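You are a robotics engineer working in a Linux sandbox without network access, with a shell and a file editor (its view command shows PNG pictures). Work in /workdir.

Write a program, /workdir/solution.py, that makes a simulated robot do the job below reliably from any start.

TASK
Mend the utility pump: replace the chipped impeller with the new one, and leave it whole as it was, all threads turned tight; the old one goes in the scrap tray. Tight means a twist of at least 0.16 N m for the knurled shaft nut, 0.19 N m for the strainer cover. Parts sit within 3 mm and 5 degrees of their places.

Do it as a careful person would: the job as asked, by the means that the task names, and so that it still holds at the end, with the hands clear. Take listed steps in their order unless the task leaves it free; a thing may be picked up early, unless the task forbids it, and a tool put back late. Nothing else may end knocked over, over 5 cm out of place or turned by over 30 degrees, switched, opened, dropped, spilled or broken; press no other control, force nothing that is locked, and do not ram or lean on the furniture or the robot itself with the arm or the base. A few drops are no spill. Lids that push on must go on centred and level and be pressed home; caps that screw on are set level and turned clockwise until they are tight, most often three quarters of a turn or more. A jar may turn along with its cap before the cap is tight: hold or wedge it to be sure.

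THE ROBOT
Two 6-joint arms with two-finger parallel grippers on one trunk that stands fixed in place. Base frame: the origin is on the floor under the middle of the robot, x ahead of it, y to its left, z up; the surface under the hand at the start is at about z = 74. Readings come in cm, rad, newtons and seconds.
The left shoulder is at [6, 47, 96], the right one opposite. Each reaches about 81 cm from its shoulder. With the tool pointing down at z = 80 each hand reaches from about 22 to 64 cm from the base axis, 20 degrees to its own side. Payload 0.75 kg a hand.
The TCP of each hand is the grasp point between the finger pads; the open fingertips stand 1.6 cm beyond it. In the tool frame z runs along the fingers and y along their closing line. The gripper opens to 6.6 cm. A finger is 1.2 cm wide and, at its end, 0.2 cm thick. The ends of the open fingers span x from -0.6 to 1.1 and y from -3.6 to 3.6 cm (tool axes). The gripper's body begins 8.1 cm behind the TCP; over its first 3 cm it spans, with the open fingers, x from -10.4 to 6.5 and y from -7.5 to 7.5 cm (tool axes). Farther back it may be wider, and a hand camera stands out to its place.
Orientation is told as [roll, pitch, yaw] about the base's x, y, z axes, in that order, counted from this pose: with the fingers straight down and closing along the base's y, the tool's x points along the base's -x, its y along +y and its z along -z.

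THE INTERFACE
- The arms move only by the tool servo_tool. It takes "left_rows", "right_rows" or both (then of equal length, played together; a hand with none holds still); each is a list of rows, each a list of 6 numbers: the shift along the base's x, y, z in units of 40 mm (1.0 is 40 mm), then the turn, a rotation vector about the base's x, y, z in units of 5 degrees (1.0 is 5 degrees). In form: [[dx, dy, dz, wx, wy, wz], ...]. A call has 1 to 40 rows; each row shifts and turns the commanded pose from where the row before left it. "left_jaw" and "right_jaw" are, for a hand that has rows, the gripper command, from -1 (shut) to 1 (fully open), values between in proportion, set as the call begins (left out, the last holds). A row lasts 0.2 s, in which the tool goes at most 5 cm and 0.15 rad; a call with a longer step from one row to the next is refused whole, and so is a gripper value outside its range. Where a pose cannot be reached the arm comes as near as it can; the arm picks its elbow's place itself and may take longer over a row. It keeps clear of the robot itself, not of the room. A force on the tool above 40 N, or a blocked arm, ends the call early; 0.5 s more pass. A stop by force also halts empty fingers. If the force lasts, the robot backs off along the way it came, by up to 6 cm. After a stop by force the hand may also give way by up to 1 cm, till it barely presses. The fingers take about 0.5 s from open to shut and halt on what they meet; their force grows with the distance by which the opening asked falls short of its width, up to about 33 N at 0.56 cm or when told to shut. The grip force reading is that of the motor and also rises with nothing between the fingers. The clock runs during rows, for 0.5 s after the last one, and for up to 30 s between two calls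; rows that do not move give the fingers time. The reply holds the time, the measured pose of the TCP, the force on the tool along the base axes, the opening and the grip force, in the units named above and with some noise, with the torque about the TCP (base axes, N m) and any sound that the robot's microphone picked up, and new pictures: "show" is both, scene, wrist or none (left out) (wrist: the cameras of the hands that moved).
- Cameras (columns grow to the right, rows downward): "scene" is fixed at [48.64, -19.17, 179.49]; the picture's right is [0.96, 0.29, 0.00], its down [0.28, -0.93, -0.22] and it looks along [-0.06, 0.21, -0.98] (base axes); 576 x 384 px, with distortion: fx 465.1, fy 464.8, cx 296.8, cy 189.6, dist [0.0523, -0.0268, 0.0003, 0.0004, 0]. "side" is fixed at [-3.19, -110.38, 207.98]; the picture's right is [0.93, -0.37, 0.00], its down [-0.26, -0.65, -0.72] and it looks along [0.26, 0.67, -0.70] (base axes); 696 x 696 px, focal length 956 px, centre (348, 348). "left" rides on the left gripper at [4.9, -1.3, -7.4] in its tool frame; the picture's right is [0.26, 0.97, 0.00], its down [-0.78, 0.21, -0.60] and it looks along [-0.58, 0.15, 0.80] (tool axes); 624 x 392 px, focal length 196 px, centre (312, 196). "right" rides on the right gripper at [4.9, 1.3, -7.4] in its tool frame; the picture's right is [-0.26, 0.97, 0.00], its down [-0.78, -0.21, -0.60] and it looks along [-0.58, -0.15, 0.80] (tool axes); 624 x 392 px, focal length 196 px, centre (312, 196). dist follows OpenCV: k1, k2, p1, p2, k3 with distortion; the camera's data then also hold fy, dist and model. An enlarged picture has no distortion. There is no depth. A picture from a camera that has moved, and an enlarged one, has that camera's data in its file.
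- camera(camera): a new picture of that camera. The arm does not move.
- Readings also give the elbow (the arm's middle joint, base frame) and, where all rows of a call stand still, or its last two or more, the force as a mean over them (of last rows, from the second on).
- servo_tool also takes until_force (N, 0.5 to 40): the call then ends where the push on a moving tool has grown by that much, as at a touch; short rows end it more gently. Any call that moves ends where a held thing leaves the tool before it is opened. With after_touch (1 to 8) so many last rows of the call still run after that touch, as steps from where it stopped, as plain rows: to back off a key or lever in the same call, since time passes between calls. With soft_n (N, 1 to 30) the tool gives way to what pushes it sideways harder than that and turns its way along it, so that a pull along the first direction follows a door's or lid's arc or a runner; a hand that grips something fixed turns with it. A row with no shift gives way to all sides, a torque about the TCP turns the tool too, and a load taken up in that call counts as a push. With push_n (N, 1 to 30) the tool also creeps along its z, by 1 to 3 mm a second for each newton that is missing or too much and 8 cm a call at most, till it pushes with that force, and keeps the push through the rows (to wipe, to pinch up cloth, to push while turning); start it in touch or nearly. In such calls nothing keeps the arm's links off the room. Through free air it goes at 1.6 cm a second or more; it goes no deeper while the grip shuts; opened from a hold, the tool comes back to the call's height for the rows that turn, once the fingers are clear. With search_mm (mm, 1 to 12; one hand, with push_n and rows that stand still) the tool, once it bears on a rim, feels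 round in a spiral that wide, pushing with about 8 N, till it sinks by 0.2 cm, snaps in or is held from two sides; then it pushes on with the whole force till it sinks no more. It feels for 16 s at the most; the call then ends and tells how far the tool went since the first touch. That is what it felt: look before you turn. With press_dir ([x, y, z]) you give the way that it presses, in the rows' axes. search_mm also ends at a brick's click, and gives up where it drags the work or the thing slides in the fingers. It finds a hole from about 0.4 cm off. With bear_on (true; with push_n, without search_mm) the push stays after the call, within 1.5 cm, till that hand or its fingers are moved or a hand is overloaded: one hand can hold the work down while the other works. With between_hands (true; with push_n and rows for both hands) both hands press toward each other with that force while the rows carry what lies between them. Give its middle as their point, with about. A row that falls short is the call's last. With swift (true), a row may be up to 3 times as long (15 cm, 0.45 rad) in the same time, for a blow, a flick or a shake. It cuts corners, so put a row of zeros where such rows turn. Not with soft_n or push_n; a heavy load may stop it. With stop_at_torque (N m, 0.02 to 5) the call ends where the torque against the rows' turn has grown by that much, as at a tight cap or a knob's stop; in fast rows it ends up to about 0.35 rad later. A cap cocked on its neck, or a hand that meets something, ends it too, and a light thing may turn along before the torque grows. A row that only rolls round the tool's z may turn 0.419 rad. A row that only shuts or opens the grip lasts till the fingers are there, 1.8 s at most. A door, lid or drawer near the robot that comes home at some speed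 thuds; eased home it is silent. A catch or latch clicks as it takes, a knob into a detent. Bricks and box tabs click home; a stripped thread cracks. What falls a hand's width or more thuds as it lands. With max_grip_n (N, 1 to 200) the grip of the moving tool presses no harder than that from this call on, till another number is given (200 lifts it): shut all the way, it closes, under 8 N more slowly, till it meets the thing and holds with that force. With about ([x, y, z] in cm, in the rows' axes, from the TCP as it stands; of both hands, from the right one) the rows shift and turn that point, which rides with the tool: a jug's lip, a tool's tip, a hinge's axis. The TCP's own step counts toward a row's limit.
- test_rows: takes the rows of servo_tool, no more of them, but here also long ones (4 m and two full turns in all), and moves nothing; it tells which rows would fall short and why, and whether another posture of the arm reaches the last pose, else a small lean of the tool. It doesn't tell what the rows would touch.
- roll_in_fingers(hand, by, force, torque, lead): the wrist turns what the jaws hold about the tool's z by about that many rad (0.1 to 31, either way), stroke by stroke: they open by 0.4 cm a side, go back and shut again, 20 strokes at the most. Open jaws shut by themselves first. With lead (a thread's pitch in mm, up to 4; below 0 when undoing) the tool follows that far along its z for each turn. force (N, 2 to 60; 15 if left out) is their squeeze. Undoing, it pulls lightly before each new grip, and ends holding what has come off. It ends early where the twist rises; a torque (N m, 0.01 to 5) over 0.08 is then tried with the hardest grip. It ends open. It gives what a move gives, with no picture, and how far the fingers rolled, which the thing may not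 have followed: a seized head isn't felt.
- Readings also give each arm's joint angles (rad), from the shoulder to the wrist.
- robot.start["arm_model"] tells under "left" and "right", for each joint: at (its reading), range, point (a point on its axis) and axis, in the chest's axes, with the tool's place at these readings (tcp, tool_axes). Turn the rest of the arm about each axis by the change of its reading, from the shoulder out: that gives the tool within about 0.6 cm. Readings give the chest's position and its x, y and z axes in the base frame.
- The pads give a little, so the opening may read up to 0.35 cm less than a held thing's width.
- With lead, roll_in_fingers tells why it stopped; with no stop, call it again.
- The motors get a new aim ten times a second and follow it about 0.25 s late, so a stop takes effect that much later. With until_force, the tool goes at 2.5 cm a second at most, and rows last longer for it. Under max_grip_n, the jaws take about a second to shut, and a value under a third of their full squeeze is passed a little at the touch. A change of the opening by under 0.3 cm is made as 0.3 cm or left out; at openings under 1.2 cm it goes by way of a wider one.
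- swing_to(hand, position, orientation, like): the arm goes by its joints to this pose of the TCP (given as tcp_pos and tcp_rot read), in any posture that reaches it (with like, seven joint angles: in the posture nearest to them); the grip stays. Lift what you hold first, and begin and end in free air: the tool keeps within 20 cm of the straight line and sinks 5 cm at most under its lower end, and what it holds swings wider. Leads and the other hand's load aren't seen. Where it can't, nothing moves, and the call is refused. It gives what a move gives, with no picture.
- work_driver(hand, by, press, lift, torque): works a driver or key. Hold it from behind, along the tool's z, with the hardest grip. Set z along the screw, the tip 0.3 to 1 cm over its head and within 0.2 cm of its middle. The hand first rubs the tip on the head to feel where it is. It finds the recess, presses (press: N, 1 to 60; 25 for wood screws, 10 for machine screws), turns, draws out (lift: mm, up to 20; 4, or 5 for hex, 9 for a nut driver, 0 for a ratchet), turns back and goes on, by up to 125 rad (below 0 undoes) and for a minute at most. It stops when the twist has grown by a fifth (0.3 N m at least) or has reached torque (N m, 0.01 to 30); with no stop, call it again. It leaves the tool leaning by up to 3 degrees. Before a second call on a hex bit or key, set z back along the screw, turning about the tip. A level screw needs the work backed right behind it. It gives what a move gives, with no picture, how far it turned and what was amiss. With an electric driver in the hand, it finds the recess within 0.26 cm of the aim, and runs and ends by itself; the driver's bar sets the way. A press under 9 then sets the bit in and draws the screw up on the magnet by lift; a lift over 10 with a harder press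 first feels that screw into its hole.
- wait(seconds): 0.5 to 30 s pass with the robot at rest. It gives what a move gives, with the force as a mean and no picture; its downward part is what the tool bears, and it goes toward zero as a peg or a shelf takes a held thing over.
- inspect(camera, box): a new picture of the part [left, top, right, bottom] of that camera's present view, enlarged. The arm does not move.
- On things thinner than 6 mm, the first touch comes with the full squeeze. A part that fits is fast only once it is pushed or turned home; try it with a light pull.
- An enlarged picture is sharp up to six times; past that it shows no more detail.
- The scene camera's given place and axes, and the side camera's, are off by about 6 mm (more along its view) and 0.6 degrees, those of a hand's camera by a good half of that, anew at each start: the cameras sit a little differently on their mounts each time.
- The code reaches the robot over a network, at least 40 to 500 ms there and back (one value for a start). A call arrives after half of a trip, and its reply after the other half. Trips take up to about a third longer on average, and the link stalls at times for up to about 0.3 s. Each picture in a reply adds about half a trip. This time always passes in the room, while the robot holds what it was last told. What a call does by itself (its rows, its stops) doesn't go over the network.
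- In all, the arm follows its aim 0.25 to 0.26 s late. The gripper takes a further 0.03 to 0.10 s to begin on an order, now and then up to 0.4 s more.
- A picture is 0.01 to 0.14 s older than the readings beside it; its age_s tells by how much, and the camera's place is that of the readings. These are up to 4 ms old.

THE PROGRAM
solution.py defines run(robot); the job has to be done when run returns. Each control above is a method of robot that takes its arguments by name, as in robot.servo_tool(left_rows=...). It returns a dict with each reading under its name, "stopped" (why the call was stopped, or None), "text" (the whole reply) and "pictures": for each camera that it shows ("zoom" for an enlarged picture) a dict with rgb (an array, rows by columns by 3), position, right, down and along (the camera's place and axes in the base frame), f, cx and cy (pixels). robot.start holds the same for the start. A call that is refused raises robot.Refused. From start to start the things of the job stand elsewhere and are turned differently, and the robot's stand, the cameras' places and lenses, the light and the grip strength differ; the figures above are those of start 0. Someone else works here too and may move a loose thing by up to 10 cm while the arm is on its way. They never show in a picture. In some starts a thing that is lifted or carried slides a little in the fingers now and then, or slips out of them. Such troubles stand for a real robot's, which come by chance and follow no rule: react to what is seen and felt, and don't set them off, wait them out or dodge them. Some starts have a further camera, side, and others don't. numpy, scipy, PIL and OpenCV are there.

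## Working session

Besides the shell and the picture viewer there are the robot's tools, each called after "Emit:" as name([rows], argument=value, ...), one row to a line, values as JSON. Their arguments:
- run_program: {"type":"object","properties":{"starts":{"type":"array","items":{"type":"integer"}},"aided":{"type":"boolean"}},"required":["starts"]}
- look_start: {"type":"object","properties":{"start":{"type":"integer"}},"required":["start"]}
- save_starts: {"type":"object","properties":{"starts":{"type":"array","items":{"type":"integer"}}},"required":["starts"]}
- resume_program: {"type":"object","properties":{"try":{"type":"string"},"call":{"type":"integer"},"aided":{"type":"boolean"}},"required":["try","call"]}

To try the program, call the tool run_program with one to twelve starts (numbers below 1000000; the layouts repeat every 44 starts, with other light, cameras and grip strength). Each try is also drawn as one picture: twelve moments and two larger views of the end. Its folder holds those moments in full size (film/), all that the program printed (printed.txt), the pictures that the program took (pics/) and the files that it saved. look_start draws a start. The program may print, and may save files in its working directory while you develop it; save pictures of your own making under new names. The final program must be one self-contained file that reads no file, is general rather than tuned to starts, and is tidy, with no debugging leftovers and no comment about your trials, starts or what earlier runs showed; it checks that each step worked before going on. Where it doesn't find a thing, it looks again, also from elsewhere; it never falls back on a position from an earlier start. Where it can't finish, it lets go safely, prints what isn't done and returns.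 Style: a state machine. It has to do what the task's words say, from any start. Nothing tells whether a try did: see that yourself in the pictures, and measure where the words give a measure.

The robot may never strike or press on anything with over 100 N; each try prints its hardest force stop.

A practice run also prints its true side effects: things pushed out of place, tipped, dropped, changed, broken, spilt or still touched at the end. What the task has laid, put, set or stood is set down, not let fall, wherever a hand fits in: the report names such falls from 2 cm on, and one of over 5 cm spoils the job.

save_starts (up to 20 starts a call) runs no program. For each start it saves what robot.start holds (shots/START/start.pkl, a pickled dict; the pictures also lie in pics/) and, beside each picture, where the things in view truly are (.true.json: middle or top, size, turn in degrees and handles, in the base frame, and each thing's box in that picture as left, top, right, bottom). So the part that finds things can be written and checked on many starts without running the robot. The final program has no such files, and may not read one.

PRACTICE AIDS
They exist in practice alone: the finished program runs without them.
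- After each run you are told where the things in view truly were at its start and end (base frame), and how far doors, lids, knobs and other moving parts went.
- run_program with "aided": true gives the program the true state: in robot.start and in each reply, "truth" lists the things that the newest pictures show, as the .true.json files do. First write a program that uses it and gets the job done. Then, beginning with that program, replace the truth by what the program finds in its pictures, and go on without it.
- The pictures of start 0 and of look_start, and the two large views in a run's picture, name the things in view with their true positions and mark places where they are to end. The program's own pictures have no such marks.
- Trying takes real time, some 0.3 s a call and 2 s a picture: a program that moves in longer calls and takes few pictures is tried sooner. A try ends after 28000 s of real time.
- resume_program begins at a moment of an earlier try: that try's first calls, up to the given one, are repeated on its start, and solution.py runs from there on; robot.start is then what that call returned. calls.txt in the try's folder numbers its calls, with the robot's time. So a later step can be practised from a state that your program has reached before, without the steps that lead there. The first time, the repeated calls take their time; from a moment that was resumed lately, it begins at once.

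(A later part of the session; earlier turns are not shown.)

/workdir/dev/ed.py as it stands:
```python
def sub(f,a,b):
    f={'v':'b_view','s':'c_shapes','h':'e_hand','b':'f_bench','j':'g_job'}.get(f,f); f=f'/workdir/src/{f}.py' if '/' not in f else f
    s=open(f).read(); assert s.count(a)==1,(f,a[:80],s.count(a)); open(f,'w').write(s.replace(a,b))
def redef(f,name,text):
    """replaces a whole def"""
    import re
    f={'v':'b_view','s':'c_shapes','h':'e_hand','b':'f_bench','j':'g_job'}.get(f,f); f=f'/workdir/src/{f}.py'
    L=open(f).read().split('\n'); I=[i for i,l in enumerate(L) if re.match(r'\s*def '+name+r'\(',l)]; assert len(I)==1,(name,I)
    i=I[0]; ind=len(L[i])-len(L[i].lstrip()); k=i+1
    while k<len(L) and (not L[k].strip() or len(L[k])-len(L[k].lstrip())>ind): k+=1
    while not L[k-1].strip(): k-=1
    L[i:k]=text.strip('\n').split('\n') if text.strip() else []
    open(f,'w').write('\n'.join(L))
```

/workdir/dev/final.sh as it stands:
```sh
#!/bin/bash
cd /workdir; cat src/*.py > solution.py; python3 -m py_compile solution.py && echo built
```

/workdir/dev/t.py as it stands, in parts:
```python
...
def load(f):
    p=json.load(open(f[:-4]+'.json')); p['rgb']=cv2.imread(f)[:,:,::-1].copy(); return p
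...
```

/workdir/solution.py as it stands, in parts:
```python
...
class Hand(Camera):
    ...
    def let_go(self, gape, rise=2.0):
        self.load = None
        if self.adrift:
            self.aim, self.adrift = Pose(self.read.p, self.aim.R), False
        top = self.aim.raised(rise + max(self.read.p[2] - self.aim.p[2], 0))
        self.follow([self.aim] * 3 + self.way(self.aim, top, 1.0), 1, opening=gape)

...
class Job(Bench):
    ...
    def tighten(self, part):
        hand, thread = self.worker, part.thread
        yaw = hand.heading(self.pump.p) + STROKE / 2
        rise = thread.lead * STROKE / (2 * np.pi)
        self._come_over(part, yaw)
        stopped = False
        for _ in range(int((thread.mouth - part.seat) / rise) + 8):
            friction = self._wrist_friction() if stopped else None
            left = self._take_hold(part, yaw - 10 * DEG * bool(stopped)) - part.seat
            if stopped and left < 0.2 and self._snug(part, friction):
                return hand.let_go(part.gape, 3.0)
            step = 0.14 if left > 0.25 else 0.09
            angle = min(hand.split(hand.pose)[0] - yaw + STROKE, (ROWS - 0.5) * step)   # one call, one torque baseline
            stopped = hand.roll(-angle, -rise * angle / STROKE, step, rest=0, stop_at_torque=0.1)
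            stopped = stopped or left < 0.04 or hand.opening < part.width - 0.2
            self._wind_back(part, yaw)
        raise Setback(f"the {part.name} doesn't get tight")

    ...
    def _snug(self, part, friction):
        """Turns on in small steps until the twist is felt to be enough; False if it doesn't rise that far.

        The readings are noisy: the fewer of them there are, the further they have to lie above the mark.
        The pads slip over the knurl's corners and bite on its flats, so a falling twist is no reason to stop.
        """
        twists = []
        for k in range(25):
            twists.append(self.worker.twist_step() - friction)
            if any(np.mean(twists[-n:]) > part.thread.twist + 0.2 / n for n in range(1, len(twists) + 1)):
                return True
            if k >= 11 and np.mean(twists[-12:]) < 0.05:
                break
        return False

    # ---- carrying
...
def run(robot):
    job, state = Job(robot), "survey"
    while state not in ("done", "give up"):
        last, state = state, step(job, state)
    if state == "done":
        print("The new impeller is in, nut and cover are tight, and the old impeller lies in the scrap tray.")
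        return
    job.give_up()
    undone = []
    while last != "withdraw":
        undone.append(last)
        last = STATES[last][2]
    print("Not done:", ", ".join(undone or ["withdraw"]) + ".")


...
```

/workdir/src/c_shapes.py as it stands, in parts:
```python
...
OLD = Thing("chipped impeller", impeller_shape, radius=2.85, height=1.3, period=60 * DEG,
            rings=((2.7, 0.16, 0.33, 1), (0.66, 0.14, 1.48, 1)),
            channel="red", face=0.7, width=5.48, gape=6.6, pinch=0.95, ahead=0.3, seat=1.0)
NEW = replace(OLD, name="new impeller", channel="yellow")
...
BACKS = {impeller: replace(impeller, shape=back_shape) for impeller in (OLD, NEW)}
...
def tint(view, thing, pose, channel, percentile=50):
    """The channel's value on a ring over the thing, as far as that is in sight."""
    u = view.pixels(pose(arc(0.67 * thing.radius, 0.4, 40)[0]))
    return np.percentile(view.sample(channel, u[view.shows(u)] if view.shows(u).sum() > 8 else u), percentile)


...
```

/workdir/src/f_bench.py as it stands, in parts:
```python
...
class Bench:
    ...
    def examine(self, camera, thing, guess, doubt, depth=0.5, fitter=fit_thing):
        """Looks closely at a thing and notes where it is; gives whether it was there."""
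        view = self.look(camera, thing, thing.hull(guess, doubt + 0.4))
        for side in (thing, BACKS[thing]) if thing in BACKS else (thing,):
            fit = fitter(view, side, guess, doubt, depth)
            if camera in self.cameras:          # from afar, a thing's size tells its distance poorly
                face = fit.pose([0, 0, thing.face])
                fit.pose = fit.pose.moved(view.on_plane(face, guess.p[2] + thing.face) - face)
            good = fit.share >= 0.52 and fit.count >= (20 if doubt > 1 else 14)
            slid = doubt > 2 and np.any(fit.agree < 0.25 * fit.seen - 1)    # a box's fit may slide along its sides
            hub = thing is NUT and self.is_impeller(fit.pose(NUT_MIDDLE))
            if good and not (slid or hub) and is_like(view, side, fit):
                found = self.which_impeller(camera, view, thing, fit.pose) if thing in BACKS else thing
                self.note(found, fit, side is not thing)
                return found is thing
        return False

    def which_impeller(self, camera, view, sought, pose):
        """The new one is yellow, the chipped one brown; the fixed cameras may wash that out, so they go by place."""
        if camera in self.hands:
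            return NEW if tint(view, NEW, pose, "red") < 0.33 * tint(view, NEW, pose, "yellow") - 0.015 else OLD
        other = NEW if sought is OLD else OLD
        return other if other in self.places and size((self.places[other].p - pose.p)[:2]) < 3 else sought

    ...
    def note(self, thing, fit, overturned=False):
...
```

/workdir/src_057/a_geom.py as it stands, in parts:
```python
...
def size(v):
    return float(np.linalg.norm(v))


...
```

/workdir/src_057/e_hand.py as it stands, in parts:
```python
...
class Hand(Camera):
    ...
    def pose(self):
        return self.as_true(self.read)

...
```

```bash
cd /workdir && python3 - <<'E'
import sys; sys.path.insert(0,'dev')
from ed import *
sub('b','''                found = self.which_impeller(camera, view, thing, fit.pose) if thing in BACKS else thing
                self.note(found, fit, side is not thing)
                return found is thing
''','''                if thing in BACKS and self.is_the_other(camera, view, thing, fit.pose):
                    break
                self.note(thing, fit, side is not thing)
                return True
''')
redef('b','which_impeller','''    def is_the_other(self, camera, view, impeller, pose):
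        """The new impeller is yellow, the chipped one brown; fixed cameras may wash that out, so they go by place."""
        other = NEW if impeller is OLD else OLD
        if camera in self.cameras:
            return other in self.places and size((self.places[other].p - pose.p)[:2]) < 3
        yellow = tint(view, NEW, pose, "red") < 0.33 * tint(view, NEW, pose, "yellow") - 0.015
        return yellow == (other is NEW)
''')
E
python3 dev/lint.py 120 | tail -1; grep -E "STATE|SETBACK" runs/057_start179/trace.txt | tail -9; awk '$1>=474 && $1<=500' runs/057_start179/trace.txt | grep -v "level \[0" | cut -c1-170 | head -40
```

```text
1892 lines; [(100, 165), (110, 74), (120, 0), (125, 0), (130, 0)]
478 t816 STATE start cover real 961
483 t825 SETBACK the strainer cover has slid in the fingers
483 t825 STATE fetch cover real 972
484 t825 SETBACK the strainer cover has to be taken anew
484 t825 STATE re-lay cover real 974
500 t852 STATE fetch cover real 1002
518 t872 STATE start cover real 1019
545 t920 STATE tighten cover real 1079
582 t982 STATE withdraw real 1138
475 t813    settle [6] True l [33.98 28.25 81.53] y-34 [0.3 0.3] F[-7.  4.  2.] Mz-0.02 w5.81 
476 t814    grab [1] True l [34.   28.24 81.54] y-34 [0.3 0.3] F[-5.  3.  1.] Mz0.01 w4.09 | 
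478 t816     fit_thing strainer cover [33.65 28.55 78.51] y7 t1.6 [69 24] sh0.93 | 
478 t816    _well_held [1] True  
478 t816 STATE start cover real 961
479 t819    go [1]  l [33.48 28.35 99.25] y-34 [2.1 1.7] F[-0.  1. -6.] Mz-0.08 w4.09 | 
480 t824    go [1]  l [ 38.08   8.65 100.  ] y107 [2.3 2.4] F[-6.  8. -2.] Mz-0.11 w4.06 | 
481 t825    go [1]  l [38.33  8.33 98.09] y107 [1.5 1.8] F[ 2. -1.  4.] Mz-0.11 w4.06 | 
482 t825     fit_board [15  0 15  0] d[-0.38 -0.05  0.01] [-0.1  0.4  0.2]
483 t825     fit_thing strainer cover [38.18  8.29 91.01] y152 t1.1 [71 21] sh0.87 | 
483 t825    _well_held [1] False  
483 t825 SETBACK the strainer cover has slid in the fingers
483 t825 STATE fetch cover real 972
484 t825     fit_thing strainer cover [38.17  8.29 91.02] y152 t1.2 [72 23] sh0.89 | 
484 t825    _well_held [1] False  
484 t825 SETBACK the strainer cover has to be taken anew
484 t825 STATE re-lay cover real 974
484 t825    free_spot [0] ([34.05 30.23 75.4 ], 0.24)  
485 t829    go [1]  l [ 38.24   8.26 100.48] y107 [3.5 3.8] F[-11.  14.  -6.] Mz-0.09 w4.06 | 
486 t834    go [1]  l [ 33.99  29.7  100.76] y-30 [-0.4 -2.6] F[ 8. -6.  1.] Mz0.08 w4.06 | 
487 t835    go [1]  l [33.72 29.93 95.3 ] y-31 [-0.9 -3.7] F[ 0. -2.  4.] Mz0.07 w4.06 | 
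488 t835     fit_board [ 0 15 33  6] d[ 0.02  0.17 -0.05] [0.2 0.  0. ]
489 t837    go [1]  l [33.88 29.87 86.72] y-31 [-1.  -3.8] F[ 2. -2.  4.] Mz-0.06 w4.06 | 
490 t837     fit_thing strainer cover [34.16 29.92 79.63] y14 t1.4 [73 23] sh0.90 | 
499 t848    lower [9] -0.02 l [33.96 30.24 82.46] y-30 [-1.1 -4.1] F[ 1.  3. 14.] Mz-0.15 w4.06 | 
500 t852    let_go [1]  l [33.06 30.5  86.16] y-30 [-0.  -2.2] F[-1.  0. -5.] Mz0.06 w5.78 
500 t852 STATE fetch cover real 1002
```

```bash
cd /workdir && ls runs/057_start231; cat runs/057_start231/printed.txt | tail -3; python3 - <<'E'
import glob,re,pickle
for d in sorted(glob.glob('/workdir/runs/*')):
    try: L=pickle.load(open(d+'/log.pkl','rb'))
    except Exception: continue
    ys=[]
    for e in L:
        for t in (e.get('r') or {}).get('truth',[]) if isinstance(e,dict) else []:
            if t['name']=='strainer cover':
                v=(round(t['yaw']),round(t['centre'][2],1))
                if not ys or ys[-1][0]!=v[0]: ys.append(v)
    if len(ys)>6 and abs(ys[-1][1]-90.3)<0.11: print(d[-12:],' '.join(f'{a}@{b}' for a,b in ys)[:260])
E
```

```text
calls.txt
film
film.png
log.pkl
pics
printed.txt
snap.pkl
solution.py
start.pkl
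trace.txt
[526 t844 r1040] withdraw
The new impeller is in, nut and cover are tight, and the old impeller lies in the scrap tray.
s/025_start0 72@95.4 -164@94.5 -57@92.9 -56@94.2 -55@91.6 -54@91.0 -55@90.9 -56@95.9 -55@94.7 -56@93.8 -55@90.9 -56@91.5 -9@90.6 -10@90.6 141@90.3 140@90.3 138@90.3 135@90.3 132@90.3 130@90.3 128@90.3 125@90.3 124@90.3 123@90.3
s/029_start0 40@78.5 177@97.0 178@94.8 179@92.9 -133@90.5 22@90.3 3@90.3 2@90.3 -1@90.3 -2@90.3
s/030_start1 -90@90.3 -138@90.6 176@90.9 177@93.1 38@97.4 176@96.7 177@91.6 -137@90.5 16@90.3 -5@90.3
/030_start12 -90@90.3 -133@90.6 -132@90.6 -179@92.2 -178@94.3 -179@96.4 6@97.3 -178@96.8 -177@91.3 -132@90.7 -131@90.7 -85@90.4 -66@90.4 -134@90.3 -136@90.3 -138@90.3 -140@90.3
/030_start13 -90@90.3 -137@90.6 -136@90.6 -137@90.6 178@91.6 37@97.3 36@82.6 35@95.8 175@96.2 176@94.1 177@90.9 -135@90.5 -136@90.5 11@90.3 9@90.3 7@90.3
s/030_start7 -90@90.3 -136@90.6 177@91.0 178@92.3 44@98.1 43@92.1 44@78.5 45@96.3 158@97.2 157@94.5 -155@90.5 -17@90.3 -19@90.3
/031_start11 -90@90.3 -136@90.6 177@91.1 41@97.3 42@82.1 177@97.1 -140@90.5 19@90.3 11@90.3 9@90.3 7@90.3 5@90.3
/031_start16 -90@90.3 -138@90.6 175@91.1 176@97.7 39@97.9 38@92.0 39@78.8 38@78.5 39@81.2 175@96.5 -140@90.5 -139@90.5 18@90.3 17@90.3 10@90.3 9@90.3 7@90.3 5@90.3
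s/031_start2 -90@90.3 -137@90.6 180@91.0 -180@92.5 41@98.3 39@82.9 38@81.8 39@80.6 178@96.8 179@90.9 -133@90.5 24@90.3 25@90.3 14@90.3 13@90.3 10@90.3 9@90.3
s/031_start8 -90@90.3 -139@90.6 -138@90.6 -139@90.6 175@91.1 176@92.8 39@98.0 176@96.4 -138@90.5 -137@90.5 18@90.3 12@90.3 10@90.3 8@90.3 6@90.3 4@90.3
/032_start10 -90@90.3 -134@90.6 -135@90.6 179@91.0 44@97.8 45@82.3 180@96.8 179@94.5 -135@90.5 23@90.3 11@90.3 10@90.3 8@90.3
/032_start14 -90@90.3 -136@90.6 179@91.3 39@97.3 38@91.3 39@83.0 38@81.5 39@78.5 38@78.5 39@96.2 -180@96.4 179@93.0 178@93.1 -135@90.5 21@90.3 15@90.3 14@90.3 11@90.3 10@90.3 7@90.3
/032_start15 -90@90.3 -138@90.6 -139@90.6 176@91.0 177@96.4 37@97.3 36@91.6 37@82.8 36@82.1 35@82.0 34@79.5 35@78.6 34@78.5 37@96.5 178@96.8 174@94.1 173@92.3 -143@90.5 14@90.4 -7@90.3 -8@90.3
/032_start17 -90@90.3 -138@90.6 176@91.0 41@97.9 42@91.6 176@96.8 177@94.7 178@90.9 -137@90.5 19@90.3 13@90.3 11@90.3 9@90.3 7@90.3
/032_start18 -90@90.3 -136@90.6 177@91.3 42@97.1 43@96.4 179@96.9 178@93.5 -138@90.5 20@90.3 13@90.3 11@90.3 9@90.3 7@90.3 5@90.3
/032_start19 -90@90.3 -136@90.6 178@91.4 36@97.4 35@96.5 176@96.7 177@93.3 178@93.3 -135@90.5 22@90.3 13@90.3 12@90.3 10@90.3 8@90.3
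s/032_start3 -90@90.3 -137@90.6 178@91.0 42@98.0 38@82.3 40@78.7 41@96.4 179@96.7 -178@90.9 -131@90.5 26@90.3 18@90.3 16@90.3 14@90.3 12@90.3
s/032_start5 -90@90.3 -136@90.6 178@91.0 46@97.7 47@83.0 48@79.2 47@78.6 177@96.5 178@91.8 -136@90.5 22@90.3 13@90.3 11@90.3 9@90.3
s/032_start9 -90@90.3 -137@90.6 177@90.9 37@98.0 38@81.8 37@96.6 176@96.9 177@93.9 -133@90.5 24@90.3 14@90.3 13@90.3 10@90.3 8@90.3 6@90.3
039_start100 -90@90.3 -133@90.6 -179@92.3 5@97.5 4@81.7 5@81.7 -179@96.9 -178@93.0 -138@90.7 -88@90.3 -98@90.3 -100@90.3 -102@90.3 -104@90.3 -106@90.3
/039_start88 -90@90.3 -137@90.6 -136@90.6 -179@91.0 -180@98.3 42@97.8 43@91.8 40@82.7 41@78.5 177@96.5 -179@94.4 180@93.7 179@93.2 178@93.5 179@91.9 178@91.7 179@90.9 -131@90.5 26@90.3 27@90.3 16@90.3 15@90.3 13@90.3 10@90.3
/039_start89 -90@90.3 -138@90.6 176@91.3 37@97.5 36@78.5 37@81.4 178@96.7 176@93.3 175@93.2 178@92.8 -131@90.5 -130@90.5 26@90.3 27@90.3 16@90.3 14@90.3 12@90.3 10@90.3 8@90.3
/039_start90 -90@90.3 -137@90.6 178@91.0 41@98.1 40@82.7 -174@96.7 -175@93.7 -130@90.5 28@90.3 21@90.3 19@90.3 17@90.3 15@90.3
/039_start91 -90@90.3 -137@90.6 180@91.0 -180@98.0 41@98.2 38@82.5 39@79.9 38@79.2 39@78.9 178@96.7 179@90.9 -133@90.5 24@90.3 14@90.3 13@90.3 11@90.3 8@90.3
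/039_start92 -90@90.3 -138@90.6 175@91.1 176@92.8 34@97.8 33@82.7 37@82.4 38@82.1 39@80.4 40@96.0 175@96.5 174@93.8 173@92.2 -142@90.5 16@90.3 8@90.3 6@90.3 4@90.3 2@90.3
/039_start93 -90@90.3 -135@90.6 176@90.9 40@97.9 41@82.6 45@82.5 46@82.2 47@81.5 46@78.6 43@81.4 42@96.2 172@96.6 175@94.6 176@94.3 177@94.3 176@91.0 175@90.9 -144@90.5 13@90.3 12@90.3 9@90.3 7@90.3 5@90.3
/039_start94 -90@90.3 -138@90.6 177@91.0 176@96.6 39@97.1 38@82.8 39@81.8 175@96.2 177@93.1 -136@90.5 20@90.3 12@90.3 10@90.3 8@90.3 6@90.3 4@90.3
/039_start95 -90@90.3 -136@90.6 177@91.0 178@92.4 45@97.9 44@82.9 46@96.7 180@97.1 179@94.1 178@93.8 177@93.2 -140@90.5 -139@90.5 21@90.3 12@90.3 10@90.3 8@90.3 6@90.3
/039_start96 -90@90.3 -138@90.6 176@91.0 42@97.5 43@80.5 42@78.6 40@78.5 41@78.5 -174@96.7 -173@90.9 -125@90.5 32@90.3 23@90.3 21@90.3 19@90.3 17@90.3 15@90.3
/039_start97 -90@90.3 -137@90.6 179@91.1 45@98.2 41@82.6 42@78.5 44@96.5 180@96.6 179@93.4 178@93.4 -132@90.5 25@90.3 26@90.3 14@90.3 12@90.3 10@90.3 8@90.3
/039_start98 -90@90.3 -136@90.6 178@91.1 43@97.8 44@96.6 178@97.0 177@93.9 -138@90.5 -137@90.5 21@90.3 11@90.3 9@90.3 7@90.3 5@90.3 3@90.3 1@90.3
041_start101 -90@90.3 -137@90.6 -136@90.6 -137@90.6 179@91.1 40@97.5 41@91.6 40@83.0 38@96.0 176@95.9 -136@90.5 8@90.3 9@90.3 8@90.3 6@90.3
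041_start102 -90@90.3 -136@90.6 179@91.3 36@97.3 35@91.5 34@82.6 35@78.5 34@78.5 33@78.5 35@96.5 178@96.6 176@93.8 177@91.0 -136@90.5 21@90.3 12@90.3 13@90.3 11@90.3 9@90.3 7@90.3
041_start103 -90@90.3 -138@90.6 176@91.2 177@96.6 39@97.5 38@91.7 37@83.1 36@82.8 35@80.6 36@78.5 37@78.5 40@96.3 178@96.5 177@93.3 176@93.2 175@91.0 176@91.0 -138@90.6 -137@90.6 -83@90.3 -82@90.3 -84@90.3 -86@90.3 -88@90.3
041_start104 -90@90.3 -138@90.6 -139@90.6 175@91.3 38@97.5 39@78.5 34@96.2 170@96.5 174@93.4 175@93.3 174@90.9 -148@90.5 12@90.3 10@90.3 8@90.3 6@90.3 4@90.3 2@90.3
041_start106 -90@90.3 -136@90.7 177@91.1 178@93.8 45@97.1 44@82.8 43@78.5 44@96.4 179@96.8 178@93.4 -139@90.5 -138@90.5 20@90.3 16@90.3 14@90.3 12@90.3 10@90.3 8@90.3
041_start107 -90@90.3 -136@90.6 179@91.0 37@97.6 36@82.9 40@78.5 37@78.5 35@78.5 34@96.1 178@97.1 180@93.5 -180@93.6 -133@90.5 24@90.3 15@90.3 14@90.3 11@90.3 9@90.3
041_start144 -90@90.3 -133@90.6 -179@91.1 6@97.5 5@92.0 3@78.5 2@81.1 3@96.4 178@97.0 179@91.1 107@91.1 179@91.3 178@95.8 -139@90.7 -138@90.7 -89@90.4 -137@90.3 -138@90.3 -140@90.3 -143@90.3
/041_start99 -90@90.3 -135@90.6 -136@90.6 178@91.1 41@96.9 42@82.1 41@82.4 42@96.3 177@96.9 178@93.3 177@93.4 178@92.8 177@90.9 -139@90.5 20@90.3 12@90.3 10@90.3 8@90.3 6@90.3
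042_start101 -90@90.3 -136@90.6 180@91.3 41@97.5 42@91.6 41@82.9 39@82.9 40@79.6 39@78.6 40@78.5 39@81.7 71@100.8 72@101.3 176@97.4 177@93.5 178@93.2 179@90.9 -133@90.5 23@90.3 14@90.3 12@90.3 11@90.3 9@90.3
042_start105 -90@90.3 -137@90.6 -138@90.6 176@91.0 177@95.6 176@98.2 40@97.7 41@82.5 60@100.6 32@98.5 61@101.3 176@97.0 177@94.6 176@94.0 177@92.3 -137@90.5 20@90.3 19@90.3 10@90.3 11@90.3 9@90.3 7@90.3
042_start106 -90@90.3 -135@90.7 174@91.0 171@96.6 37@97.1 31@82.1 30@81.9 44@101.2 16@98.2 74@97.7 -11@97.6 45@100.6 167@96.0 165@93.4 164@91.8 -148@90.5 9@90.3 0@90.3 -2@90.3 -4@90.3 -6@90.3
042_start145 -90@90.3 -136@90.6 179@91.0 36@97.4 73@100.4 45@97.8 74@100.6 177@95.7 178@92.1 -134@90.5 -135@90.5 22@90.4 13@90.3 12@90.3 9@90.3 7@90.3
/049_start55 -162@78.5 -25@96.8 -24@93.3 23@90.5 179@90.3 172@90.3 170@90.3 168@90.3 166@90.3
052_start135 40@78.5 48@78.5 47@78.5 -167@96.4 -166@93.4 -121@90.5 37@90.3 30@90.3 28@90.3 26@90.3 24@90.3
```

```bash
cd /workdir && python3 - <<'E'
import sys; sys.path.insert(0,'dev')
from ed import *
sub('j','''            if stopped and left < 0.2 and self._snug(part, friction):
                return hand.let_go(part.gape, 3.0)
''','''            twist = stopped and left < 0.2 and self._snug(part, friction)
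            if twist:
                print(f"The {part.name} is home and tight, at {twist:.2f} N m.")
                return hand.let_go(part.gape, 3.0)
''')
sub('j','''        """Turns on in small steps until the twist is felt to be enough; False if it doesn't rise that far.
''','''        """Turns on in small steps until the twist is felt to be enough, and gives it; None if it doesn't get there.
''')
sub('j','''            if any(np.mean(twists[-n:]) > part.thread.twist + 0.2 / n for n in range(1, len(twists) + 1)):
                return True
            if k >= 11 and np.mean(twists[-12:]) < 0.05:
                break
        return False
''','''            for n in range(1, len(twists) + 1):
                if np.mean(twists[-n:]) > part.thread.twist + 0.2 / n:
                    return np.mean(twists[-n:])
            if k >= 11 and np.mean(twists[-12:]) < 0.05:
                break
        return None
''')
sub('j','''        print("The new impeller is in, nut and cover are tight, and the old impeller lies in the scrap tray.")''',
'''        print("The pump is whole again with the new impeller, and the chipped one lies in the scrap tray.")''')
E
python3 dev/lint.py 120; sh dev/final.sh; rm -rf src_058; cp -r src src_058; grep -n -E "open\(|pickle|truth|import " solution.py
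```

```text
once: ['__call__', 'run', '__matmul__']
attr never read: set()
unused in pump_shape {'eye'}
unused in impeller_shape {'eye'}
unused in shape {'eye'}
1895 lines; [(100, 164), (110, 75), (120, 0), (125, 0), (130, 0)]
built
11:import itertools
12:import re
13:from collections import Counter
14:from dataclasses import dataclass, replace
16:import cv2
17:import numpy as np
18:from scipy.spatial.transform import Rotation
```

Emit:
run_program(starts=[20,21,22,23,24,25,26,27,28,29,30,31])

```text
start 20: the program ran to its end; ended at 918 s after 582 calls; force stops 0; side effects: none; picture: runs/058_start20/film.png
truly, at the start (base frame, cm): new impeller middle [31.0, -7.5, 76.9], turned -90.0 degrees; strainer cover middle [38.5, 5.0, 90.3], turned -90.0 degrees; scrap tray inside top [49.6, -34.0, 74.4], turned -84.0 degrees; utility pump middle [40.0, 5.0, 83.0], turned -90.0 degrees; pump repair board middle [36.5, 5.0, 75.5], turned -90.0 degrees; scrap tray middle [49.6, -34.0, 75.3], turned -84.0 degrees; leaflet middle [66.9, 3.2, 87.3], turned -77.0 degrees
truly, at the end (base frame, cm): new impeller middle [38.3, 5.1, 88.9], turned -31.0 degrees; strainer cover middle [38.4, 5.1, 90.3], turned 5.0 degrees; chipped impeller middle [49.6, -34.1, 75.1], turned 139.0 degrees; scrap tray inside top [49.5, -34.0, 74.4], turned -84.0 degrees; scrap tray middle [49.5, -34.0, 75.3], turned -84.0 degrees
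start nut: the shaft nut doesn't enter its thread.
fetch nut: the shaft nut has to be taken anew.
The shaft nut is home and tight, at 0.26 N m.
The strainer cover is home and tight, at 0.30 N m.
The pump is whole again with the new impeller, and the chipped one lies in the scrap tray.

start 21: the program ran to its end; ended at 1004 s after 585 calls; force stops 0; side effects: none; picture: runs/058_start21/film.png
truly, at the start (base frame, cm): new impeller middle [31.0, -2.5, 76.9], turned -90.0 degrees; strainer cover middle [38.5, 10.0, 90.3], turned -90.0 degrees; scrap tray inside top [44.5, -37.2, 74.4], turned -96.0 degrees; utility pump middle [40.0, 10.0, 83.0], turned -90.0 degrees; pump repair board middle [36.5, 10.0, 75.5], turned -90.0 degrees; scrap tray middle [44.5, -37.2, 75.3], turned -96.0 degrees; leaflet middle [62.5, 4.0, 87.3], turned -98.0 degrees
truly, at the end (base frame, cm): new impeller middle [38.4, 10.2, 88.9], turned -29.0 degrees; strainer cover middle [38.3, 10.2, 90.3], turned 11.0 degrees; chipped impeller middle [44.8, -37.4, 75.1], turned 132.0 degrees; scrap tray inside top [44.5, -37.2, 74.4], turned -96.0 degrees; scrap tray middle [44.5, -37.2, 75.3], turned -96.0 degrees; utility pump middle [39.8, 10.2, 83.0], turned -90.0 degrees
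fetch old: the chipped impeller isn't where it was.
start nut: the shaft nut has left the fingers.
The shaft nut is home and tight, at 0.29 N m.
fetch cover: the strainer cover has left the fingers.
The strainer cover is home and tight, at 0.30 N m.
The pump is whole again with the new impeller, and the chipped one lies in the scrap tray.

start 22: the program ran to its end; ended at 1099 s after 544 calls; force stops 0; side effects: none; picture: runs/058_start22/film.png
truly, at the start (base frame, cm): new impeller middle [31.0, 7.5, 76.9], turned -90.0 degrees; strainer cover middle [38.5, 20.0, 90.3], turned -90.0 degrees; scrap tray inside top [46.5, -28.8, 74.4], turned -111.0 degrees; utility pump middle [40.0, 20.0, 83.0], turned -90.0 degrees; pump repair board middle [36.5, 20.0, 75.5], turned -90.0 degrees; leaflet middle [67.9, 23.3, 87.3], turned -98.0 degrees; scrap tray middle [46.5, -28.8, 75.3], turned -111.0 degrees
truly, at the end (base frame, cm): new impeller middle [38.3, 20.1, 88.9], turned -29.0 degrees; strainer cover middle [38.4, 20.1, 90.3], turned 4.0 degrees; chipped impeller middle [47.0, -28.0, 75.1], turned 148.0 degrees; scrap tray inside top [46.5, -28.8, 74.4], turned -111.0 degrees; utility pump middle [39.9, 20.1, 83.0], turned -90.0 degrees; scrap tray middle [46.5, -28.8, 75.3], turned -111.0 degrees; pump repair board middle [36.5, 20.0, 75.5], turned -90.0 degrees
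The shaft nut is home and tight, at 0.29 N m.
The strainer cover is home and tight, at 0.32 N m.
The pump is whole again with the new impeller, and the chipped one lies in the scrap tray.

start 23: the program ran to its end; ended at 876 s after 600 calls; force stops 0; side effects: none; picture: runs/058_start23/film.png
truly, at the start (base frame, cm): new impeller middle [41.0, 2.5, 76.9], turned -90.0 degrees; strainer cover middle [48.5, 15.0, 90.3], turned -90.0 degrees; scrap tray inside top [64.0, -34.0, 74.4], turned -87.0 degrees; utility pump middle [50.0, 15.0, 83.0], turned -90.0 degrees; pump repair board middle [46.5, 15.0, 75.5], turned -90.0 degrees
truly, at the end (base frame, cm): new impeller middle [48.3, 15.1, 88.9], turned -29.0 degrees; strainer cover middle [48.3, 15.1, 90.3], turned 164.0 degrees; chipped impeller middle [64.7, -34.2, 75.1], turned 134.0 degrees; scrap tray inside top [63.6, -34.3, 74.4], turned -87.0 degrees; utility pump middle [49.8, 15.1, 83.0], turned -90.0 degrees
unscrew cover: the strainer cover has left the fingers.
park nut: the shaft nut has left the fingers.
The shaft nut is home and tight, at 0.26 N m.
The strainer cover is home and tight, at 0.27 N m.
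The pump is whole again with the new impeller, and the chipped one lies in the scrap tray.

start 24: the program ran to its end; ended at 1049 s after 592 calls; force stops 0; side effects: none; picture: runs/058_start24/film.png
truly, at the start (base frame, cm): new impeller middle [36.0, -7.5, 76.9], turned -90.0 degrees; strainer cover middle [43.5, 5.0, 90.3], turned -90.0 degrees; scrap tray inside top [67.5, -31.3, 74.4], turned -98.0 degrees; utility pump middle [45.0, 5.0, 83.0], turned -90.0 degrees; pump repair board middle [41.5, 5.0, 75.5], turned -90.0 degrees; leaflet middle [68.7, 2.3, 87.3], turned -81.0 degrees
truly, at the end (base frame, cm): new impeller middle [43.3, 5.2, 88.9], turned -89.0 degrees; strainer cover middle [43.3, 5.2, 90.3], turned 7.0 degrees; chipped impeller middle [67.6, -31.3, 75.1], turned 135.0 degrees; scrap tray inside top [66.9, -31.4, 74.4], turned -99.0 degrees
slip new on: the new impeller doesn't go onto the hexagon.
The shaft nut is home and tight, at 0.28 N m.
The strainer cover is home and tight, at 0.27 N m.
The pump is whole again with the new impeller, and the chipped one lies in the scrap tray.

start 25: the program ran to its end; ended at 932 s after 545 calls; force stops 0; side effects: none; picture: runs/058_start25/film.png
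truly, at the start (base frame, cm): new impeller middle [31.0, 7.5, 76.9], turned -90.0 degrees; strainer cover middle [38.5, 20.0, 90.3], turned -90.0 degrees; scrap tray inside top [64.3, -12.9, 74.4], turned -81.0 degrees; utility pump middle [40.0, 20.0, 83.0], turned -90.0 degrees; pump repair board middle [36.5, 20.0, 75.5], turned -90.0 degrees; leaflet middle [64.5, 19.4, 87.3], turned -95.0 degrees
truly, at the end (base frame, cm): new impeller middle [38.3, 20.1, 88.9], turned -29.0 degrees; strainer cover middle [38.3, 20.1, 90.3], turned 6.0 degrees; chipped impeller middle [64.3, -12.8, 75.1], turned 150.0 degrees; scrap tray inside top [64.1, -13.0, 74.4], turned -80.0 degrees; utility pump middle [39.8, 20.1, 83.0], turned -90.0 degrees; pump repair board middle [36.4, 20.0, 75.5], turned -90.0 degrees
The shaft nut is home and tight, at 0.29 N m.
The strainer cover is home and tight, at 0.30 N m.
The pump is whole again with the new impeller, and the chipped one lies in the scrap tray.

start 26: the program ran to its end; ended at 932 s after 525 calls; force stops 0; side effects: none; picture: runs/058_start26/film.png
truly, at the start (base frame, cm): new impeller middle [36.0, 2.5, 76.9], turned -90.0 degrees; strainer cover middle [43.5, 15.0, 90.3], turned -90.0 degrees; scrap tray inside top [61.6, -24.0, 74.4], turned -83.0 degrees; utility pump middle [45.0, 15.0, 83.0], turned -90.0 degrees; pump repair board middle [41.5, 15.0, 75.5], turned -90.0 degrees
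truly, at the end (base frame, cm): new impeller middle [43.4, 15.1, 88.9], turned -29.0 degrees; strainer cover middle [43.4, 15.1, 90.3], turned 3.0 degrees; chipped impeller middle [62.2, -23.8, 75.1], turned 145.0 degrees; scrap tray inside top [61.5, -24.0, 74.4], turned -84.0 degrees; utility pump middle [44.9, 15.1, 83.0], turned -90.0 degrees; pump repair board middle [41.5, 15.0, 75.5], turned -90.0 degrees
The shaft nut is home and tight, at 0.38 N m.
The strainer cover is home and tight, at 0.31 N m.
The pump is whole again with the new impeller, and the chipped one lies in the scrap tray.

start 27: the program ran to its end; ended at 868 s after 525 calls; force stops 0; side effects: none; picture: runs/058_start27/film.png
truly, at the start (base frame, cm): new impeller middle [31.0, -2.5, 76.9], turned -90.0 degrees; strainer cover middle [38.5, 10.0, 90.3], turned -90.0 degrees; scrap tray inside top [49.3, -36.3, 74.4], turned -80.0 degrees; utility pump middle [40.0, 10.0, 83.0], turned -90.0 degrees; pump repair board middle [36.5, 10.0, 75.5], turned -90.0 degrees; leaflet middle [62.8, 2.0, 87.3], turned -84.0 degrees; scrap tray middle [49.3, -36.3, 75.3], turned -80.0 degrees
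truly, at the end (base frame, cm): new impeller middle [38.4, 10.1, 88.9], turned -29.0 degrees; strainer cover middle [38.4, 10.1, 90.3], turned 6.0 degrees; chipped impeller middle [49.9, -36.1, 75.1], turned 132.0 degrees; scrap tray inside top [49.3, -36.3, 74.4], turned -80.0 degrees; scrap tray middle [49.3, -36.3, 75.3], turned -80.0 degrees; utility pump middle [39.9, 10.1, 83.0], turned -90.0 degrees
The shaft nut is home and tight, at 0.24 N m.
The strainer cover is home and tight, at 0.27 N m.
The pump is whole again with the new impeller, and the chipped one lies in the scrap tray.

start 28: the program ran to its end; ended at 934 s after 511 calls; force stops 0; side effects: none; picture: runs/058_start28/film.png
truly, at the start (base frame, cm): new impeller middle [31.0, 2.5, 76.9], turned -90.0 degrees; strainer cover middle [38.5, 15.0, 90.3], turned -90.0 degrees; scrap tray inside top [60.3, -28.4, 74.4], turned -55.0 degrees; utility pump middle [40.0, 15.0, 83.0], turned -90.0 degrees; pump repair board middle [36.5, 15.0, 75.5], turned -90.0 degrees; leaflet middle [64.7, 7.9, 87.3], turned -90.0 degrees; scrap tray middle [60.3, -28.4, 75.3], turned -55.0 degrees
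truly, at the end (base frame, cm): new impeller middle [38.4, 15.1, 88.9], turned -29.0 degrees; strainer cover middle [38.3, 15.1, 90.3], turned 3.0 degrees; chipped impeller middle [60.1, -28.3, 75.1], turned 144.0 degrees; scrap tray inside top [59.9, -28.5, 74.4], turned -55.0 degrees; utility pump middle [39.8, 15.1, 83.0], turned -90.0 degrees; pump repair board middle [36.4, 15.0, 75.5], turned -90.0 degrees
The shaft nut is home and tight, at 0.24 N m.
The strainer cover is home and tight, at 0.28 N m.
The pump is whole again with the new impeller, and the chipped one lies in the scrap tray.

start 29: the program ran to its end; ended at 866 s after 524 calls; force stops 0; side effects: none; picture: runs/058_start29/film.png
truly, at the start (base frame, cm): new impeller middle [31.0, -7.5, 76.9], turned -90.0 degrees; strainer cover middle [38.5, 5.0, 90.3], turned -90.0 degrees; scrap tray inside top [53.6, -37.9, 74.4], turned -89.0 degrees; utility pump middle [40.0, 5.0, 83.0], turned -90.0 degrees; pump repair board middle [36.5, 5.0, 75.5], turned -90.0 degrees
truly, at the end (base frame, cm): new impeller middle [38.3, 5.1, 88.9], turned -88.0 degrees; strainer cover middle [38.3, 5.1, 90.3], turned 4.0 degrees; chipped impeller middle [53.6, -37.7, 75.1], turned 133.0 degrees; scrap tray inside top [53.3, -38.0, 74.4], turned -88.0 degrees; scrap tray middle [53.3, -38.0, 75.3], turned -88.0 degrees
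The shaft nut is home and tight, at 0.24 N m.
The strainer cover is home and tight, at 0.33 N m.
The pump is whole again with the new impeller, and the chipped one lies in the scrap tray.

start 30: the program ran to its end; ended at 959 s after 537 calls; force stops 0; side effects: none; picture: runs/058_start30/film.png
truly, at the start (base frame, cm): new impeller middle [36.0, 2.5, 76.9], turned -90.0 degrees; strainer cover middle [43.5, 15.0, 90.3], turned -90.0 degrees; scrap tray inside top [58.1, -31.3, 74.4], turned -98.0 degrees; utility pump middle [45.0, 15.0, 83.0], turned -90.0 degrees; pump repair board middle [41.5, 15.0, 75.5], turned -90.0 degrees; scrap tray middle [58.1, -31.3, 75.3], turned -98.0 degrees; leaflet middle [72.3, 4.0, 87.3], turned -76.0 degrees
truly, at the end (base frame, cm): new impeller middle [43.3, 15.2, 88.9], turned -29.0 degrees; strainer cover middle [43.3, 15.2, 90.3], turned 144.0 degrees; chipped impeller middle [57.8, -31.6, 75.1], turned 137.0 degrees; scrap tray inside top [57.7, -31.3, 74.4], turned -97.0 degrees; utility pump middle [44.8, 15.2, 83.0], turned -90.0 degrees; scrap tray middle [57.7, -31.3, 75.3], turned -97.0 degrees
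unscrew cover: the strainer cover has left the fingers.
The shaft nut is home and tight, at 0.28 N m.
The strainer cover is home and tight, at 0.30 N m.
The pump is whole again with the new impeller, and the chipped one lies in the scrap tray.

start 31: the program ran to its end; ended at 888 s after 523 calls; force stops 0; side effects: none; picture: runs/058_start31/film.png
truly, at the start (base frame, cm): new impeller middle [31.0, 2.5, 76.9], turned -90.0 degrees; strainer cover middle [38.5, 15.0, 90.3], turned -90.0 degrees; scrap tray inside top [47.3, -34.1, 74.4], turned -109.0 degrees; utility pump middle [40.0, 15.0, 83.0], turned -90.0 degrees; pump repair board middle [36.5, 15.0, 75.5], turned -90.0 degrees
truly, at the end (base frame, cm): new impeller middle [38.4, 15.1, 88.9], turned -29.0 degrees; strainer cover middle [38.3, 15.1, 90.3], turned 6.0 degrees; chipped impeller middle [47.3, -34.2, 75.1], turned 138.0 degrees; scrap tray inside top [47.1, -34.2, 74.4], turned -110.0 degrees; scrap tray middle [47.1, -34.2, 75.3], turned -110.0 degrees; utility pump middle [39.8, 15.1, 83.0], turned -90.0 degrees; pump repair board middle [36.4, 15.0, 75.5], turned -90.0 degrees
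The shaft nut is home and tight, at 0.27 N m.
The strainer cover is home and tight, at 0.27 N m.
The pump is whole again with the new impeller, and the chipped one lies in the scrap tray.
```

```bash
cd /workdir; ls runs | tail -20; wc -l solution.py; cat src/*.py | cmp - solution.py && echo same; ls runs/058_start21
```

```text
057_start186
057_start191
057_start192
057_start193
057_start195
057_start231
057_start233
057_start238
058_start20
058_start21
058_start22
058_start23
058_start24
058_start25
058_start26
058_start27
058_start28
058_start29
058_start30
058_start31
1894 solution.py
same
calls.txt
film
film.png
pics
printed.txt
solution.py
```

View /workdir/runs/058_start21/film.png

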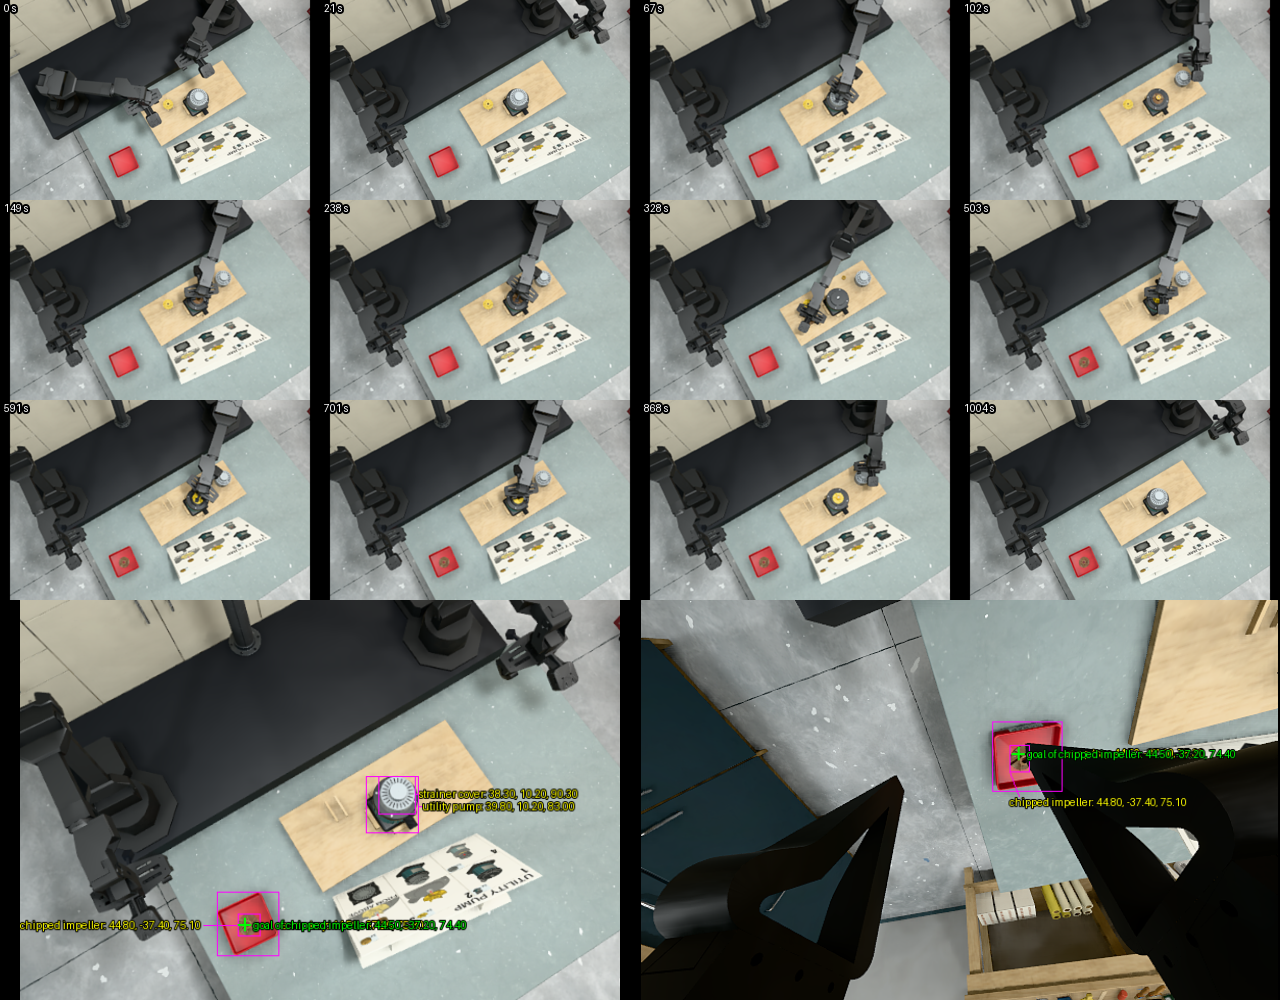

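```bash
cd /workdir; for s in 20 21 23 24 30; do echo "== $s"; cat runs/058_start$s/printed.txt; ls runs/058_start$s/pics | wc -l; done; ls runs/058_start21/pics | tail -30
```

```text
== 20
start nut: the shaft nut doesn't enter its thread.
fetch nut: the shaft nut has to be taken anew.
The shaft nut is home and tight, at 0.26 N m.
The strainer cover is home and tight, at 0.30 N m.
The pump is whole again with the new impeller, and the chipped one lies in the scrap tray.
248
== 21
fetch old: the chipped impeller isn't where it was.
start nut: the shaft nut has left the fingers.
The shaft nut is home and tight, at 0.29 N m.
fetch cover: the strainer cover has left the fingers.
The strainer cover is home and tight, at 0.30 N m.
The pump is whole again with the new impeller, and the chipped one lies in the scrap tray.
264
== 23
unscrew cover: the strainer cover has left the fingers.
park nut: the shaft nut has left the fingers.
The shaft nut is home and tight, at 0.26 N m.
The strainer cover is home and tight, at 0.27 N m.
The pump is whole again with the new impeller, and the chipped one lies in the scrap tray.
270
== 24
slip new on: the new impeller doesn't go onto the hexagon.
The shaft nut is home and tight, at 0.28 N m.
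The strainer cover is home and tight, at 0.27 N m.
The pump is whole again with the new impeller, and the chipped one lies in the scrap tray.
254
== 30
unscrew cover: the strainer cover has left the fingers.
The shaft nut is home and tight, at 0.28 N m.
The strainer cover is home and tight, at 0.30 N m.
The pump is whole again with the new impeller, and the chipped one lies in the scrap tray.
230
553_left.json
553_left.png
554_zoom.json
554_zoom.png
556_zoom.json
556_zoom.png
561_zoom.json
561_zoom.png
568_zoom.json
568_zoom.png
572_left.json
572_left.png
573_zoom.json
573_zoom.png
579_zoom.json
579_zoom.png
583_zoom.json
583_zoom.png
592_zoom.json
592_zoom.png
600_left.json
600_left.png
603_zoom.json
603_zoom.png
604_zoom.json
604_zoom.png
615_zoom.json
615_zoom.png
631_zoom.json
631_zoom.png
```

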